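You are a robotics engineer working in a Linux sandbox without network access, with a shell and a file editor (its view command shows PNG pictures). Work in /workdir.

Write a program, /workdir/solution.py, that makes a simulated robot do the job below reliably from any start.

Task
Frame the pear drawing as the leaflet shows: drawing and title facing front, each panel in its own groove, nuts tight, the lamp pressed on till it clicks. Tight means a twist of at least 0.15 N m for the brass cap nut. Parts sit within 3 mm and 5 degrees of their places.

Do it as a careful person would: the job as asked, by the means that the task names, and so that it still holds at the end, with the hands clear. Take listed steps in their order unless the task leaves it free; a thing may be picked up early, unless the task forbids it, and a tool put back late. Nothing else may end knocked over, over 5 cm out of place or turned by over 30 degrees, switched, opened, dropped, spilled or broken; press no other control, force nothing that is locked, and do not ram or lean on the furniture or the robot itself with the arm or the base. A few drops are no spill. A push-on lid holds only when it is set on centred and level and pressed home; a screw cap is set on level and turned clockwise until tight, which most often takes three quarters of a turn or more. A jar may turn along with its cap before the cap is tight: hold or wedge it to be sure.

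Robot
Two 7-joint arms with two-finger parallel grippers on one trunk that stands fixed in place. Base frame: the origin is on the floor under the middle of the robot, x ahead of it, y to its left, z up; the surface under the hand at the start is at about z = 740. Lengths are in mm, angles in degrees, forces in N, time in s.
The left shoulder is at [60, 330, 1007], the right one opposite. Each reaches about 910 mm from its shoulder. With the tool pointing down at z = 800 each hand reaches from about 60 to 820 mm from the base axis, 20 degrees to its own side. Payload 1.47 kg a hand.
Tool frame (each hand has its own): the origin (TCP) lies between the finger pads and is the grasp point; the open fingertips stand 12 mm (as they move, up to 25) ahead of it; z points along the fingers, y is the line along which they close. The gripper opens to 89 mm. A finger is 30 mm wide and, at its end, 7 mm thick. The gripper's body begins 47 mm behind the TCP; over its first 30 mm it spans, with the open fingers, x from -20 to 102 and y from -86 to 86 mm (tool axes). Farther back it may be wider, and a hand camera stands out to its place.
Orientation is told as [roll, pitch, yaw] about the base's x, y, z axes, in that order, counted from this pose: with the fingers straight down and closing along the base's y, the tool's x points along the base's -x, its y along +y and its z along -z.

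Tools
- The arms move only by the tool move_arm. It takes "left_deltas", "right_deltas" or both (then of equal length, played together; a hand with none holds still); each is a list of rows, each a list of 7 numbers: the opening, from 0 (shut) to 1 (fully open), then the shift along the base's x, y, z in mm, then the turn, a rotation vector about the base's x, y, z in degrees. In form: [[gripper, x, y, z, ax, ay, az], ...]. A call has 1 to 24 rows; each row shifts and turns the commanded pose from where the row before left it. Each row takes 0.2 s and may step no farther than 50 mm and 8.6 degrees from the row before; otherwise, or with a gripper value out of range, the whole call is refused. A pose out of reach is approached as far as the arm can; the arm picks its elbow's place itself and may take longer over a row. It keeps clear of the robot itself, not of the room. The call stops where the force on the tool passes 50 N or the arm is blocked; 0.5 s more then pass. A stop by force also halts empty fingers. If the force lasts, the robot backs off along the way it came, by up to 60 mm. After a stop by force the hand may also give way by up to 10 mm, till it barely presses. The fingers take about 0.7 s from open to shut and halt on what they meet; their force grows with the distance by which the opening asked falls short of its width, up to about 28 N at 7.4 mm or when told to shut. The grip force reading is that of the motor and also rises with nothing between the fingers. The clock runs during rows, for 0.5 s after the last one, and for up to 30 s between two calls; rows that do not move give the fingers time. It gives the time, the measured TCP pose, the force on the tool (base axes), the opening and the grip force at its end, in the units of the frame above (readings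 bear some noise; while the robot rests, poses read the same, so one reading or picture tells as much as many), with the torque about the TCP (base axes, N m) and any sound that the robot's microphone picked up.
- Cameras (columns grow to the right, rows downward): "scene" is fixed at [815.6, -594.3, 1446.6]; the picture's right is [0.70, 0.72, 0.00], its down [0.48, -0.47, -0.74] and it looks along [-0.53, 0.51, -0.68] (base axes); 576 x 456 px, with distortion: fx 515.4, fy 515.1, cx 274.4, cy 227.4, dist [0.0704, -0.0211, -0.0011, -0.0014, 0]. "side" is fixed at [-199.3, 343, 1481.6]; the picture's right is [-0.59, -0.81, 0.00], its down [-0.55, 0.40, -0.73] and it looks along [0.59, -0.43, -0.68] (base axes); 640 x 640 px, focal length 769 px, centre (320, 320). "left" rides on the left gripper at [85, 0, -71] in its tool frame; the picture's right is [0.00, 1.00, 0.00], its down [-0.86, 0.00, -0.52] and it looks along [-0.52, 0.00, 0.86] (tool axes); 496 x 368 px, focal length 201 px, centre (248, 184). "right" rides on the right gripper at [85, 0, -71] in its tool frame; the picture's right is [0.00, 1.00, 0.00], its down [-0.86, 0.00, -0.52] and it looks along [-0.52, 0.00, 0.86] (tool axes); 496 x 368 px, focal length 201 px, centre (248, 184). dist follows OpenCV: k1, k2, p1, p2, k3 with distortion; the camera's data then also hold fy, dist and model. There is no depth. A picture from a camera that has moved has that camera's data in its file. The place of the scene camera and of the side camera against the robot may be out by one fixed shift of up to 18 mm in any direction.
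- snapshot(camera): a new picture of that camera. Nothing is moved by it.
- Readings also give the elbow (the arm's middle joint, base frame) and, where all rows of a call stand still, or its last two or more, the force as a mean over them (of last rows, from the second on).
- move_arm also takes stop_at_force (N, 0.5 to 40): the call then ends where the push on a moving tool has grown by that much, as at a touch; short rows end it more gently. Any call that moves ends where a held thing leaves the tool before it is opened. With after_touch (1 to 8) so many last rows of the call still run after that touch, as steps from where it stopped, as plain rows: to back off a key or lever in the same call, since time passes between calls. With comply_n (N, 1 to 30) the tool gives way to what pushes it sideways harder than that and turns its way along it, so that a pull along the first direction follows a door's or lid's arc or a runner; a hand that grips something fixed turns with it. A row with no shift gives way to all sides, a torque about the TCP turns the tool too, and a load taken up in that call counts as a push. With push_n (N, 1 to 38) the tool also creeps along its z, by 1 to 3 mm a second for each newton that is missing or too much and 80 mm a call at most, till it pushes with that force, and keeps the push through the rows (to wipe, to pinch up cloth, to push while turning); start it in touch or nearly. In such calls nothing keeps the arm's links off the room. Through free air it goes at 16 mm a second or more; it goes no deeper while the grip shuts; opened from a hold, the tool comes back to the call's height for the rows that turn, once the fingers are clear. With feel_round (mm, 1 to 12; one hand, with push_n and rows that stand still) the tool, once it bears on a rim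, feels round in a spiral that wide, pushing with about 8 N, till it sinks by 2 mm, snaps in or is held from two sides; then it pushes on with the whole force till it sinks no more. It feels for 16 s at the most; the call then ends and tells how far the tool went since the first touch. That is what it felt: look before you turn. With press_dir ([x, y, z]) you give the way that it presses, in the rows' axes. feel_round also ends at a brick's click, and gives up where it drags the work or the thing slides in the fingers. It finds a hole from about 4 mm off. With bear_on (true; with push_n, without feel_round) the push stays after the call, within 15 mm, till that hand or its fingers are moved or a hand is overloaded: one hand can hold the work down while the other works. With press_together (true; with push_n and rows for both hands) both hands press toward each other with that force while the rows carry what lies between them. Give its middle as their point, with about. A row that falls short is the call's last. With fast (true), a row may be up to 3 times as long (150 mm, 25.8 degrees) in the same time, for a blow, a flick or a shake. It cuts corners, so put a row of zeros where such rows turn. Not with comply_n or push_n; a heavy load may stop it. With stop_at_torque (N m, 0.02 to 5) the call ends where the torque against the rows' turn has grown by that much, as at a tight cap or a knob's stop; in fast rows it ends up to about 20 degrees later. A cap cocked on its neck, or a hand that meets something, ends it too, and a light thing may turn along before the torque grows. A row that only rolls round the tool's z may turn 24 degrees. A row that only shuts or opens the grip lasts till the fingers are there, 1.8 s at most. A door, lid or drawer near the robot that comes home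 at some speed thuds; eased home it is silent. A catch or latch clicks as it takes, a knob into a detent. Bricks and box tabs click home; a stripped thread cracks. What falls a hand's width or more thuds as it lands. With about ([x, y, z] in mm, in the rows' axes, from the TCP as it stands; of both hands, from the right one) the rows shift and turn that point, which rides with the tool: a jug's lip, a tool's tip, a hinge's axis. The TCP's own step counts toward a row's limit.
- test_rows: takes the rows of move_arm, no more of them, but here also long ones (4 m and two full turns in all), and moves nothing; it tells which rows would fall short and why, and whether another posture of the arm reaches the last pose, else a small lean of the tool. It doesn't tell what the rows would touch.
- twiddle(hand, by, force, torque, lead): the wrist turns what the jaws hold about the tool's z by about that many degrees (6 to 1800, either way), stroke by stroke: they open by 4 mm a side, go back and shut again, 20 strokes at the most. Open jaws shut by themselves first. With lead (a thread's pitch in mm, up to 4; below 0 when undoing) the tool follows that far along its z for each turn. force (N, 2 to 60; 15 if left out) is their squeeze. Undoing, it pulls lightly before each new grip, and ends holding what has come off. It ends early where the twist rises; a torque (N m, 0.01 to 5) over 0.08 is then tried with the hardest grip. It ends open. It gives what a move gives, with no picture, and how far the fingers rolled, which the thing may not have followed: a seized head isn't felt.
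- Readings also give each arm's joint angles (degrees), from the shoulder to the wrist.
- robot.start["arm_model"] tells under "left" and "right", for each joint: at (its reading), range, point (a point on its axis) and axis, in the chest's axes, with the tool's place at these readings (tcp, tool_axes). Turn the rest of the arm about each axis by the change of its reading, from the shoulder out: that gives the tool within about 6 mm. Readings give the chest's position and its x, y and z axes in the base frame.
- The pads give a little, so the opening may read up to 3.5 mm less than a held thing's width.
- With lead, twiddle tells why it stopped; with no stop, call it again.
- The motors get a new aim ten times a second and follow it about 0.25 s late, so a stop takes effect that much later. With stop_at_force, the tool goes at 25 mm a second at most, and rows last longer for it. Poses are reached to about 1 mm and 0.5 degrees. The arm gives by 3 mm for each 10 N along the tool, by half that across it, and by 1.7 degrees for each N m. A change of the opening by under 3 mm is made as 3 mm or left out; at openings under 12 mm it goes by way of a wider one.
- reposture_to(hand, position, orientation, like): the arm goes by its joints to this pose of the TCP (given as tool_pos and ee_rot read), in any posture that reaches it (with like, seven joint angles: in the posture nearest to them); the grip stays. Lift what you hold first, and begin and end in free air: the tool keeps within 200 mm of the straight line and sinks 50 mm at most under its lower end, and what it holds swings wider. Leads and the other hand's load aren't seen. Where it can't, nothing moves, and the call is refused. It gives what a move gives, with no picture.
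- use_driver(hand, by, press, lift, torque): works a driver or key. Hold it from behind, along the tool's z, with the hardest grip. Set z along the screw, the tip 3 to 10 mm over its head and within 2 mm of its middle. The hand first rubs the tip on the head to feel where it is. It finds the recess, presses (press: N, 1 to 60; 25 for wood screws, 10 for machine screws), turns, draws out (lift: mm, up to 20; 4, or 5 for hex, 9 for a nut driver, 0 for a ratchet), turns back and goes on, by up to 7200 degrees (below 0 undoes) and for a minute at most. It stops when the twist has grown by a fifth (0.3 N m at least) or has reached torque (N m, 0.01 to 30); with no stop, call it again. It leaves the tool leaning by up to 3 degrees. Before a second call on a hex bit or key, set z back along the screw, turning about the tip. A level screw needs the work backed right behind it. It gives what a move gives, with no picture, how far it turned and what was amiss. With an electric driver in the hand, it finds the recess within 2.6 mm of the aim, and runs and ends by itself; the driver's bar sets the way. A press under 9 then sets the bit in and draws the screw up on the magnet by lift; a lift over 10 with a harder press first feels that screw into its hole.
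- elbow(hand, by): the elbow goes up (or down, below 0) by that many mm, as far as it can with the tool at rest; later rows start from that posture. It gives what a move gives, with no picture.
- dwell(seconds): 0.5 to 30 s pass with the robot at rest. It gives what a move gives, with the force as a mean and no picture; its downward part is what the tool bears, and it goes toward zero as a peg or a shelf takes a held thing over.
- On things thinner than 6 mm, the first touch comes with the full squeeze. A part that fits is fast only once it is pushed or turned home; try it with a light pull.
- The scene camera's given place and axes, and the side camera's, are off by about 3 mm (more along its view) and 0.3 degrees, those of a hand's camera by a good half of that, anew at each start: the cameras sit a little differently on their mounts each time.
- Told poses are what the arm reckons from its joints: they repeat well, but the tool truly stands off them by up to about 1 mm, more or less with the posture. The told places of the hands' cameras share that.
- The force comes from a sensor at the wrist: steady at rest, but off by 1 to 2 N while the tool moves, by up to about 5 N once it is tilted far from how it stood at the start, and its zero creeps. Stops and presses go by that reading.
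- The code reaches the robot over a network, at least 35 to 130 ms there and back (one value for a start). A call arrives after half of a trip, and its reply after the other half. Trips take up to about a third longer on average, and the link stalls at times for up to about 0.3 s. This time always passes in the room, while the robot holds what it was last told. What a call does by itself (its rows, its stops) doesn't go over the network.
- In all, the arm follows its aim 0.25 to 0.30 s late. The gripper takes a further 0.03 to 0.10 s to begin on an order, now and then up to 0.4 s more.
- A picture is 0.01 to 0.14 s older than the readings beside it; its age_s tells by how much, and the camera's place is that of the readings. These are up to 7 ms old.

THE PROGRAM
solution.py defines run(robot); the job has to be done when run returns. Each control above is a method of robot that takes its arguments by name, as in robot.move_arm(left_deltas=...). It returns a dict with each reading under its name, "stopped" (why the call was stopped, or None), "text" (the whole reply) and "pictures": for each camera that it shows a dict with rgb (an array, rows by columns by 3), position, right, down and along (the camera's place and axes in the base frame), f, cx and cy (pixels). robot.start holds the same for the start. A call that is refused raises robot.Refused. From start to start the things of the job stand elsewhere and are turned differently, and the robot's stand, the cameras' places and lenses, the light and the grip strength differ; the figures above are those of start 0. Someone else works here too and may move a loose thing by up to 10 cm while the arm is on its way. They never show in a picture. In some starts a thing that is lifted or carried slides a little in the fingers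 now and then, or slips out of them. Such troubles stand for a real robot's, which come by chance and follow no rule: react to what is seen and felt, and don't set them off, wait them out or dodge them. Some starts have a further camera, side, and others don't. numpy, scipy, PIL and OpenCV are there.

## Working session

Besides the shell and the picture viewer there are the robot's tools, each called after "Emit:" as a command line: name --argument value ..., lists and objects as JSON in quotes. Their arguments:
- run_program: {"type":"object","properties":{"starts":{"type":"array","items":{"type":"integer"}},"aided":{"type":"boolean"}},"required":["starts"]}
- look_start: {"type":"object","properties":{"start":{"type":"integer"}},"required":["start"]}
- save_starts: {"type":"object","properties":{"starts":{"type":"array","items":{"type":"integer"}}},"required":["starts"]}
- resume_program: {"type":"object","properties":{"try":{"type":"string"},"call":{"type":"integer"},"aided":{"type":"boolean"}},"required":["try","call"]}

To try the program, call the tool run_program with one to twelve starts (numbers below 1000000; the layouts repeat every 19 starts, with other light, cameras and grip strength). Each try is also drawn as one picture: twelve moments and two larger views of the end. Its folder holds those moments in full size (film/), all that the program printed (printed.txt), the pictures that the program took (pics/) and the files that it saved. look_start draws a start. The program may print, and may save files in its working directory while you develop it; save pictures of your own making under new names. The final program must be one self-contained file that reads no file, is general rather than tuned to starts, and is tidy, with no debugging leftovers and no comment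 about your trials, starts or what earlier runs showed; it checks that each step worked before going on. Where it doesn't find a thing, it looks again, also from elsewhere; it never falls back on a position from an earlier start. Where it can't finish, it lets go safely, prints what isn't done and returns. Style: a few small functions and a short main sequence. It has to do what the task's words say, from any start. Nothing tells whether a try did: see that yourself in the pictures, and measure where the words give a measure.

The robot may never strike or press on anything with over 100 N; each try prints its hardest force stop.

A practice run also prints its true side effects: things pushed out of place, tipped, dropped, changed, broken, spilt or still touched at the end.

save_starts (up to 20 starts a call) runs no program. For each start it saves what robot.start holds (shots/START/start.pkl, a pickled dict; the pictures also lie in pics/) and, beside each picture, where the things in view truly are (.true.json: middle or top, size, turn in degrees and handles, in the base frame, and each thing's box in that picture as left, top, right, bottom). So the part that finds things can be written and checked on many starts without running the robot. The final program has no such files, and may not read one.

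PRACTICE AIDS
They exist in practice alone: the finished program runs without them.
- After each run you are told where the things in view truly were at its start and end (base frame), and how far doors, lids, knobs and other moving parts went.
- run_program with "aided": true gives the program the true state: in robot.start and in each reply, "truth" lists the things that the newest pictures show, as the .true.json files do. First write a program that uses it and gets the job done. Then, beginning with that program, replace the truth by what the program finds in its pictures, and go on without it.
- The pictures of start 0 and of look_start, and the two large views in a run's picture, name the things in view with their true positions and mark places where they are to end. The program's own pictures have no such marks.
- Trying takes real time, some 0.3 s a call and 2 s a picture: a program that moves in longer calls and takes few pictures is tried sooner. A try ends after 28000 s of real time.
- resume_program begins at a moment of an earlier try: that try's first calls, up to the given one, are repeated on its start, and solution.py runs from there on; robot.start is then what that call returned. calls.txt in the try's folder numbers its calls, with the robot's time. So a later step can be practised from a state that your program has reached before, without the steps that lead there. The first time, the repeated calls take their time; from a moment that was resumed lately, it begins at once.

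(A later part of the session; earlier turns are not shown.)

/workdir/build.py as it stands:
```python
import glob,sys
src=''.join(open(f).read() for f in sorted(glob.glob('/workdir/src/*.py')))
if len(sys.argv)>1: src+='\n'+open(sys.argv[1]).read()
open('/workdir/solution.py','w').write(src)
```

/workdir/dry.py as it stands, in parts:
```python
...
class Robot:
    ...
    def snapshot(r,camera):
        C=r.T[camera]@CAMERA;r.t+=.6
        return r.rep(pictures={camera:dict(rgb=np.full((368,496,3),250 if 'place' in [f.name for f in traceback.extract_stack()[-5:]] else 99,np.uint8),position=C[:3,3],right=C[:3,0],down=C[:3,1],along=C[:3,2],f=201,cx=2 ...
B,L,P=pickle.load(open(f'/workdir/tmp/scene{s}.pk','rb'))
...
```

```bash
cd /workdir && python build.py tmp/logged.py && (python dry.py 0 > tmp/o1 2>&1 & python dry.py 18 > tmp/o2 2>&1; wait; tail -5 tmp/o1 tmp/o2; grep -h "PLAN\|foot felt" /tmp/dry0/log.txt /tmp/dry18/log.txt | cut -c1-150)
```

```text
    42 #23 PLAN short rail left c18 w40 lean 15/0 tip[0.0, -0.0, 5.0] to short rail [405.0, -94.0, 768.0] (0s, real 2)
    74 #49 PLAN post right c27 w40 lean 15/75 tip[0.0, -0.0, 114.0] to post [405.0, -200.0, 754.0] (3s, real 8)
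   121 #78 PLAN post left c102 w40 lean 15/75 tip[0.0, 2.0, 96.0] to rest [551.0, 155.0, 740.0] (25s, real 36)
   177 #109 PLAN post left c15 w40 lean 30/30 tip[0.0, -2.0, 113.0] to post [405.0, 12.0, 754.0] (0s, real 39)
   229 #140 PLAN backing board left c14 w3 lean 1/0 tip[0.0, 0.0, 114.0] to backing board [416.0, -94.0, 784.0] (0s, real 45)
   292 #173 PLAN pear drawing right c15 w3 lean 0/0 tip[0.0, 0.0, 114.0] to pear drawing [408.0, -94.0, 784.0] (0s, real 50)
   345 #204 PLAN window mount right c15 w3 lean 1/0 tip[0.0, 0.0, 114.0] to window mount [401.0, -94.0, 784.0] (0s, real 55)
   403 #236 PLAN clear pane right c15 w3 lean 0/0 tip[0.0, 0.0, 114.0] to clear pane [393.0, -94.0, 784.0] (1s, real 59)
   460 #268 PLAN long rail left c15 w40 lean 0/0 tip[0.0, -0.0, 5.0] to long rail [405.0, -94.0, 933.0] (0s, real 64)
   505 #297 PLAN nut right c5 w24 lean 0/0 tip[0.0, 0.0, 3.0] to nut [405.0, -200.0, 949.0] (2s, real 70)
   550 #317   foot felt [0.0, 0.0, 0.1]
  1316 #334 PLAN nut right c5 w24 lean 0/0 tip[0.0, 0.0, 3.0] to nut [405.0, 12.0, 949.0] (1s, real 74)
  1348 #351   foot felt [0.0, 0.0, 0.0]
  2112 #368 PLAN lamp arm right c16 w12 lean 0/0 tip[-9.0, 0.0, 38.0] to lamp arm [405.0, -94.0, 949.0] (2s, real 79)
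  2147 #394 PLAN lamp right c16 w22 lean 0/0 tip[0.0, -0.0, 5.0] to lamp [366.0, -94.0, 998.0] (0s, real 83)
  2186 #421 PLAN title left c63 w3 lean 0/0 tip[0.0, 0.0, 13.0] to rest [265.0, 48.0, 746.0] (40s, real 127)
  2225 #450 PLAN title right c48 w60 lean 35/35 tip[6.0, 0.0, 20.0] to title [369.0, -94.0, 761.0] (1s, real 131)
  2260 #468   foot felt [0.0, -0.0, 0.1]
  2316 #497 PLAN title left c53 w60 lean 40/40 tip[8.0, 0.0, 22.0] to title [369.0, -94.0, 761.0] (1s, real 138)
  2355 #517   foot felt [-0.0, 0.0, -0.1]
  2396 #543 PLAN title left c53 w60 lean 40/40 tip[8.0, 0.0, 22.0] to title [369.0, -94.0, 761.0] (2s, real 144)
  2428 #561   foot felt [0.0, -0.0, 0.0]
  2482 #591 PLAN title left c53 w60 lean 40/40 tip[8.0, 0.0, 22.0] to title [369.0, -94.0, 761.0] (2s, real 150)
  2514 #611   foot felt [0.0, -0.0, 0.0]
  2554 #637 PLAN title left c53 w60 lean 40/40 tip[8.0, 0.0, 22.0] to title [369.0, -94.0, 761.0] (1s, real 156)
  2591 #658   foot felt [0.0, -0.0, 0.0]
  2651 #689 PLAN title left c53 w60 lean 40/40 tip[8.0, 0.0, 22.0] to title [369.0, -94.0, 761.0] (2s, real 162)
  2689 #709   foot felt [0.0, 0.0, 0.0]
  2750 #740 PLAN title left c53 w60 lean 40/40 tip[8.0, 0.0, 22.0] to title [369.0, -94.0, 761.0] (2s, real 169)
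  2788 #760   foot felt [0.0, -0.0, 0.0]
  2829 #786 PLAN title left c53 w60 lean 40/40 tip[8.0, 0.0, 22.0] to title [369.0, -94.0, 761.0] (2s, real 175)
  2860 #804   foot felt [0.0, -0.0, 0.0]
  2916 #834 PLAN title left c53 w60 lean 40/40 tip[8.0, 0.0, 22.0] to title [369.0, -94.0, 761.0] (1s, real 181)
  2954 #855   foot felt [0.0, -0.0, 0.0]
  2994 #881 PLAN title left c53 w60 lean 40/40 tip[8.0, 0.0, 22.0] to title [369.0, -94.0, 761.0] (2s, real 188)
  3029 #900   foot felt [0.0, -0.0, 0.0]
    64 #30 PLAN short rail right c21 w40 lean 0/0 tip[0.0, 19.0, 5.0] to short rail [656.0, 5.0, 768.0] (0s, real 3)
   106 #59 PLAN post right c17 w40 lean 30/30 tip[0.0, -3.0, 81.0] to post [656.0, -101.0, 754.0] (3s, real 9)
   141 #86 PLAN post right c25 w22 lean 45/45 tip[-4.0, 0.0, 154.0] to post [656.0, 112.0, 754.0] (1s, real 13)
   191 #117 PLAN backing board left c19 w3 lean 30/30 tip[0.0, -3.0, 119.0] to backing board [667.0, 5.0, 784.0] (0s, real 17)
   258 #153 PLAN pear drawing left c20 w3 lean 30/30 tip[0.0, 1.0, 125.0] to pear drawing [659.0, 5.0, 784.0] (0s, real 21)
   319 #185 PLAN window mount left c20 w3 lean 30/30 tip[0.0, 1.0, 125.0] to window mount [652.0, 5.0, 784.0] (0s, real 25)
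   372 #216 PLAN clear pane left c20 w3 lean 30/30 tip[0.0, 1.0, 125.0] to clear pane [644.0, 5.0, 784.0] (0s, real 28)
   437 #251 PLAN long rail left c20 w40 lean 15/15 tip[0.0, 0.0, 8.0] to long rail [656.0, 5.0, 933.0] (0s, real 32)
   477 #279 PLAN nut right c5 w24 lean 0/0 tip[0.0, 0.0, 3.0] to nut [656.0, -101.0, 949.0] (4s, real 38)
   521 #298   foot felt [0.0, 0.0, 0.0]
  1287 #315 PLAN nut right c11 w24 lean 0/0 tip[0.0, 0.0, 3.0] to rest [505.0, -20.0, 746.0] (10s, real 51)
  1319 #340 PLAN nut left c5 w24 lean 0/0 tip[0.0, 0.0, 3.0] to nut [656.0, 111.0, 949.0] (1s, real 54)
  1358 #359   foot felt [0.0, -0.0, -0.0]
  2124 #376 PLAN lamp arm right c17 w12 lean 15/15 tip[-7.0, 0.0, 36.0] to lamp arm [656.0, 5.0, 949.0] (2s, real 58)
  2163 #403 PLAN lamp right c21 w22 lean 15/15 tip[0.0, -0.0, 8.0] to lamp [617.0, 5.0, 998.0] (1s, real 63)
  2205 #431 PLAN title right c50 w60 lean 35/35 tip[6.0, 0.0, 20.0] to title [620.0, 5.0, 761.0] (1s, real 66)
  2242 #449   foot felt [0.0, 0.0, 0.0]
  2284 #476 PLAN title right c56 w60 lean 40/40 tip[8.0, 0.0, 22.0] to title [620.0, 5.0, 761.0] (2s, real 73)
  2315 #494   foot felt [-0.0, 0.0, -0.0]
  2359 #521 PLAN title right c56 w60 lean 40/40 tip[8.0, 0.0, 22.0] to title [620.0, 5.0, 761.0] (2s, real 79)
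  2390 #539   foot felt [-0.0, 0.0, -0.0]
  2434 #566 PLAN title right c56 w60 lean 40/40 tip[8.0, 0.0, 22.0] to title [620.0, 5.0, 761.0] (1s, real 85)
  2465 #584   foot felt [-0.0, 0.0, -0.0]
  2511 #611 PLAN title right c56 w60 lean 40/40 tip[8.0, 0.0, 22.0] to title [620.0, 5.0, 761.0] (1s, real 91)
  2542 #629   foot felt [-0.0, 0.0, -0.0]
  2585 #656 PLAN title right c56 w60 lean 40/40 tip[8.0, 0.0, 22.0] to title [620.0, 5.0, 761.0] (1s, real 97)
  2615 #674   foot felt [-0.0, 0.0, -0.0]
  2659 #701 PLAN title right c56 w60 lean 40/40 tip[8.0, 0.0, 22.0] to title [620.0, 5.0, 761.0] (1s, real 104)
  2689 #719   foot felt [-0.0, 0.0, -0.0]
  2733 #746 PLAN title right c56 w60 lean 40/40 tip[8.0, 0.0, 22.0] to title [620.0, 5.0, 761.0] (1s, real 110)
  2762 #764   foot felt [-0.0, 0.0, -0.0]
  2804 #791 PLAN title right c56 w60 lean 40/40 tip[8.0, 0.0, 22.0] to title [620.0, 5.0, 761.0] (1s, real 117)
  2834 #809   foot felt [-0.0, 0.0, -0.0]
  2877 #836 PLAN title right c56 w60 lean 40/40 tip[8.0, 0.0, 22.0] to title [620.0, 5.0, 761.0] (1s, real 123)
  2909 #855   foot felt [-0.0, 0.0, -0.0]tail: option used in invalid context -- 5
```

```bash
cd /workdir && sed -i "s/250 if 'place' in \[f.name for f in traceback.extract_stack()\[-5:\]\]/250 if '<genexpr>' in [f.name for f in traceback.extract_stack()]/" dry.py && tail -n 2 tmp/o1 && cp -r src tmp/src_032
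```

```text
Not done: title
0 clock 3048 calls 912
```

Emit:
run_program --starts '[57,60,74,75]'

```text
start 57: the program ran to its end; ended at 1119 s after 463 calls; force stops 0; side effects: none; picture: runs/032_start57/film.png
truly, at the start (base frame, mm): short bottom rail middle [213.0, -72.0, 754.0], turned -90.0 degrees; grooved post middle [253.0, -424.0, 757.0], turned 179.0 degrees; grooved post middle [548.0, -137.0, 751.0], turned -164.0 degrees; clear pane middle [423.0, 190.0, 824.0], turned -90.0 degrees; window mount middle [337.0, 190.0, 824.0], turned -90.0 degrees; pear drawing middle [378.0, 190.0, 824.0], turned -90.0 degrees; backing board middle [468.0, 190.0, 824.0], turned -90.0 degrees; long top rail middle [270.0, -240.0, 767.0], turned -90.0 degrees; lamp arm middle [455.0, -450.0, 778.0], turned -90.0 degrees; title plate middle [260.0, 195.0, 763.0], turned -90.0 degrees; brass cap nut middle [370.0, -295.0, 756.0], turned -90.0 degrees; brass cap nut middle [371.0, -335.0, 756.0], turned 113.0 degrees; picture lamp middle [347.0, -432.0, 754.0], turned -56.0 degrees; frame plinth middle [400.0, -95.0, 762.0], turned -90.0 degrees; green parts board middle [365.0, -95.0, 758.0], turned -90.0 degrees; framing leaflet middle [692.0, -107.0, 873.0], turned -78.0 degrees
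truly, at the end (base frame, mm): short bottom rail middle [405.0, -94.0, 776.0], turned -90.0 degrees; grooved post middle [405.0, -201.0, 857.0], turned 89.0 degrees; grooved post middle [405.0, 11.0, 857.0], turned -91.0 degrees; clear pane middle [394.0, -94.0, 858.0], turned -90.0 degrees; window mount middle [401.0, -94.0, 858.0], turned -90.0 degrees; pear drawing middle [409.0, -94.0, 858.0], turned -90.0 degrees; backing board middle [416.0, -95.0, 858.0], turned -90.0 degrees; long top rail middle [405.0, -95.0, 954.0], turned -90.0 degrees; lamp arm middle [385.0, -95.0, 978.0], turned -90.0 degrees; title plate middle [370.0, -95.0, 774.0], turned -90.0 degrees; brass cap nut middle [405.0, 11.0, 959.0], turned -83.0 degrees; brass cap nut middle [405.0, -201.0, 959.0], turned 120.0 degrees; picture lamp middle [365.0, -95.0, 1005.0], turned 92.0 degrees
The drawing is framed.

start 60: the program ran to its end; ended at 1178 s after 492 calls; force stops 0; side effects: none; picture: runs/032_start60/film.png
truly, at the start (base frame, mm): short bottom rail middle [304.0, 138.0, 754.0], turned 80.0 degrees; grooved post middle [576.0, 40.0, 756.0], turned -180.0 degrees; grooved post middle [415.0, -94.0, 778.0], turned -91.0 degrees; clear pane middle [473.0, 390.0, 824.0], turned -90.0 degrees; window mount middle [387.0, 390.0, 824.0], turned -90.0 degrees; pear drawing middle [428.0, 390.0, 824.0], turned -90.0 degrees; backing board middle [518.0, 390.0, 824.0], turned -90.0 degrees; long top rail middle [307.0, -120.0, 767.0], turned -90.0 degrees; lamp arm middle [505.0, -250.0, 778.0], turned -90.0 degrees; title plate middle [310.0, 395.0, 763.0], turned -90.0 degrees; brass cap nut middle [425.0, -114.0, 756.0], turned 66.0 degrees;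 picture lamp middle [370.0, -230.0, 754.0], turned -90.0 degrees; frame plinth middle [450.0, 105.0, 762.0], turned -90.0 degrees; green parts board middle [415.0, 105.0, 758.0], turned -90.0 degrees; framing leaflet middle [738.0, 69.0, 873.0], turned -105.0 degrees
truly, at the end (base frame, mm): short bottom rail middle [455.0, 106.0, 776.0], turned 90.0 degrees; grooved post middle [455.0, 0.0, 857.0], turned 90.0 degrees; grooved post middle [455.0, 211.0, 857.0], turned -91.0 degrees; clear pane middle [443.0, 106.0, 858.0], turned -90.0 degrees; window mount middle [451.0, 106.0, 858.0], turned -90.0 degrees; pear drawing middle [458.0, 105.0, 858.0], turned -90.0 degrees; backing board middle [466.0, 105.0, 858.0], turned -90.0 degrees; long top rail middle [455.0, 105.0, 954.0], turned -90.0 degrees; lamp arm middle [435.0, 105.0, 978.0], turned -90.0 degrees; title plate middle [419.0, 105.0, 774.0], turned -89.0 degrees; brass cap nut middle [455.0, 0.0, 959.0], turned 40.0 degrees; brass cap nut middle [455.0, 211.0, 959.0], turned -87.0 degrees; picture lamp middle [416.0, 105.0, 1005.0], turned -91.0 degrees
Trouble: the nut is not in sight
The drawing is framed.

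start 74: the program ran to its end; ended at 500 s after 205 calls; force stops 0; side effects: frame sill on the floor; picture: runs/032_start74/film.png
truly, at the start (base frame, mm): short bottom rail middle [359.0, 15.0, 753.0], turned 99.0 degrees; grooved post middle [658.0, -153.0, 757.0], turned -165.0 degrees; grooved post middle [390.0, -457.0, 849.0], turned 155.0 degrees; clear pane middle [573.0, 190.0, 824.0], turned -90.0 degrees; window mount middle [487.0, 190.0, 824.0], turned -90.0 degrees; pear drawing middle [528.0, 190.0, 824.0], turned -90.0 degrees; backing board middle [618.0, 190.0, 824.0], turned -90.0 degrees; long top rail middle [400.0, -295.0, 767.0], turned 78.0 degrees; lamp arm middle [605.0, -450.0, 778.0], turned -90.0 degrees; title plate middle [410.0, 195.0, 763.0], turned -90.0 degrees; brass cap nut middle [520.0, -295.0, 756.0], turned -90.0 degrees; brass cap nut middle [521.0, -372.0, 756.0], turned -143.0 degrees; picture lamp middle [470.0, -430.0, 754.0], turned -90.0 degrees; frame plinth middle [550.0, -95.0, 762.0], turned -90.0 degrees; green parts board middle [515.0, -95.0, 758.0], turned -90.0 degrees
truly, at the end (base frame, mm): 
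Trouble: the short rail slipped out of the fingers
Trouble: the short rail is not in sight
Trouble: the short rail is not in sight
Trouble: the short rail is not in sight
Trouble: the short rail is not in sight
Trouble: the short rail is not in sight
Trouble: the short rail is not in sight
Trouble: the short rail is not in sight
Trouble: no hand can take the short rail
Trouble: the short rail is not in sight
Not done: short rail, post, post, backing board, pear drawing, window mount, clear pane, long rail, nut, nut, lamp arm, lamp, title

start 75: the program ran to its end; ended at 1321 s after 602 calls; force stops 0; side effects: none; picture: runs/032_start75/film.png
truly, at the start (base frame, mm): short bottom rail middle [475.0, 238.0, 754.0], turned -90.0 degrees; grooved post middle [682.0, -171.0, 849.0], turned 146.0 degrees; grooved post middle [720.0, -321.0, 766.0], turned 95.0 degrees; clear pane middle [673.0, 290.0, 824.0], turned -90.0 degrees; window mount middle [587.0, 290.0, 824.0], turned -90.0 degrees; pear drawing middle [628.0, 290.0, 824.0], turned -90.0 degrees; backing board middle [718.0, 290.0, 824.0], turned -90.0 degrees; long top rail middle [520.0, -140.0, 767.0], turned -90.0 degrees; lamp arm middle [705.0, -351.0, 778.0], turned -87.0 degrees; title plate middle [510.0, 295.0, 763.0], turned -90.0 degrees; brass cap nut middle [620.0, -195.0, 756.0], turned -90.0 degrees; brass cap nut middle [620.0, -255.0, 756.0], turned -90.0 degrees; picture lamp middle [591.0, -337.0, 754.0], turned 100.0 degrees; frame plinth middle [650.0, 5.0, 762.0], turned -90.0 degrees; green parts board middle [615.0, 5.0, 758.0], turned -90.0 degrees
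truly, at the end (base frame, mm): short bottom rail middle [656.0, 5.0, 776.0], turned -90.0 degrees; grooved post middle [656.0, -101.0, 857.0], turned 89.0 degrees; grooved post middle [655.0, 111.0, 857.0], turned -91.0 degrees; clear pane middle [644.0, 5.0, 858.0], turned -90.0 degrees; window mount middle [652.0, 5.0, 858.0], turned -90.0 degrees; pear drawing middle [659.0, 5.0, 858.0], turned -90.0 degrees; backing board middle [667.0, 5.0, 858.0], turned -90.0 degrees; long top rail middle [655.0, 6.0, 954.0], turned -90.0 degrees; lamp arm middle [636.0, 6.0, 978.0], turned -90.0 degrees; title plate middle [510.0, 295.0, 763.0], turned -90.0 degrees; brass cap nut middle [656.0, -101.0, 959.0], turned -114.0 degrees; brass cap nut middle [655.0, 111.0, 959.0], turned -86.0 degrees; picture lamp middle [616.0, 6.0, 1005.0], turned 91.0 degrees
Trouble: the right hand didn't get through: out of reach
Trouble: the lamp doesn't go home
Trouble: the right hand didn't get through: out of reach
Trouble: the right hand didn't get through: out of reach
Trouble: the right hand didn't get through: out of reach
Trouble: the right hand didn't get through: out of reach
Trouble: the lamp is not in sight
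Trouble: the lamp is not in sight
Trouble: the lamp is not in sight
Trouble: the lamp is not in sight
Not done: lamp, title
```

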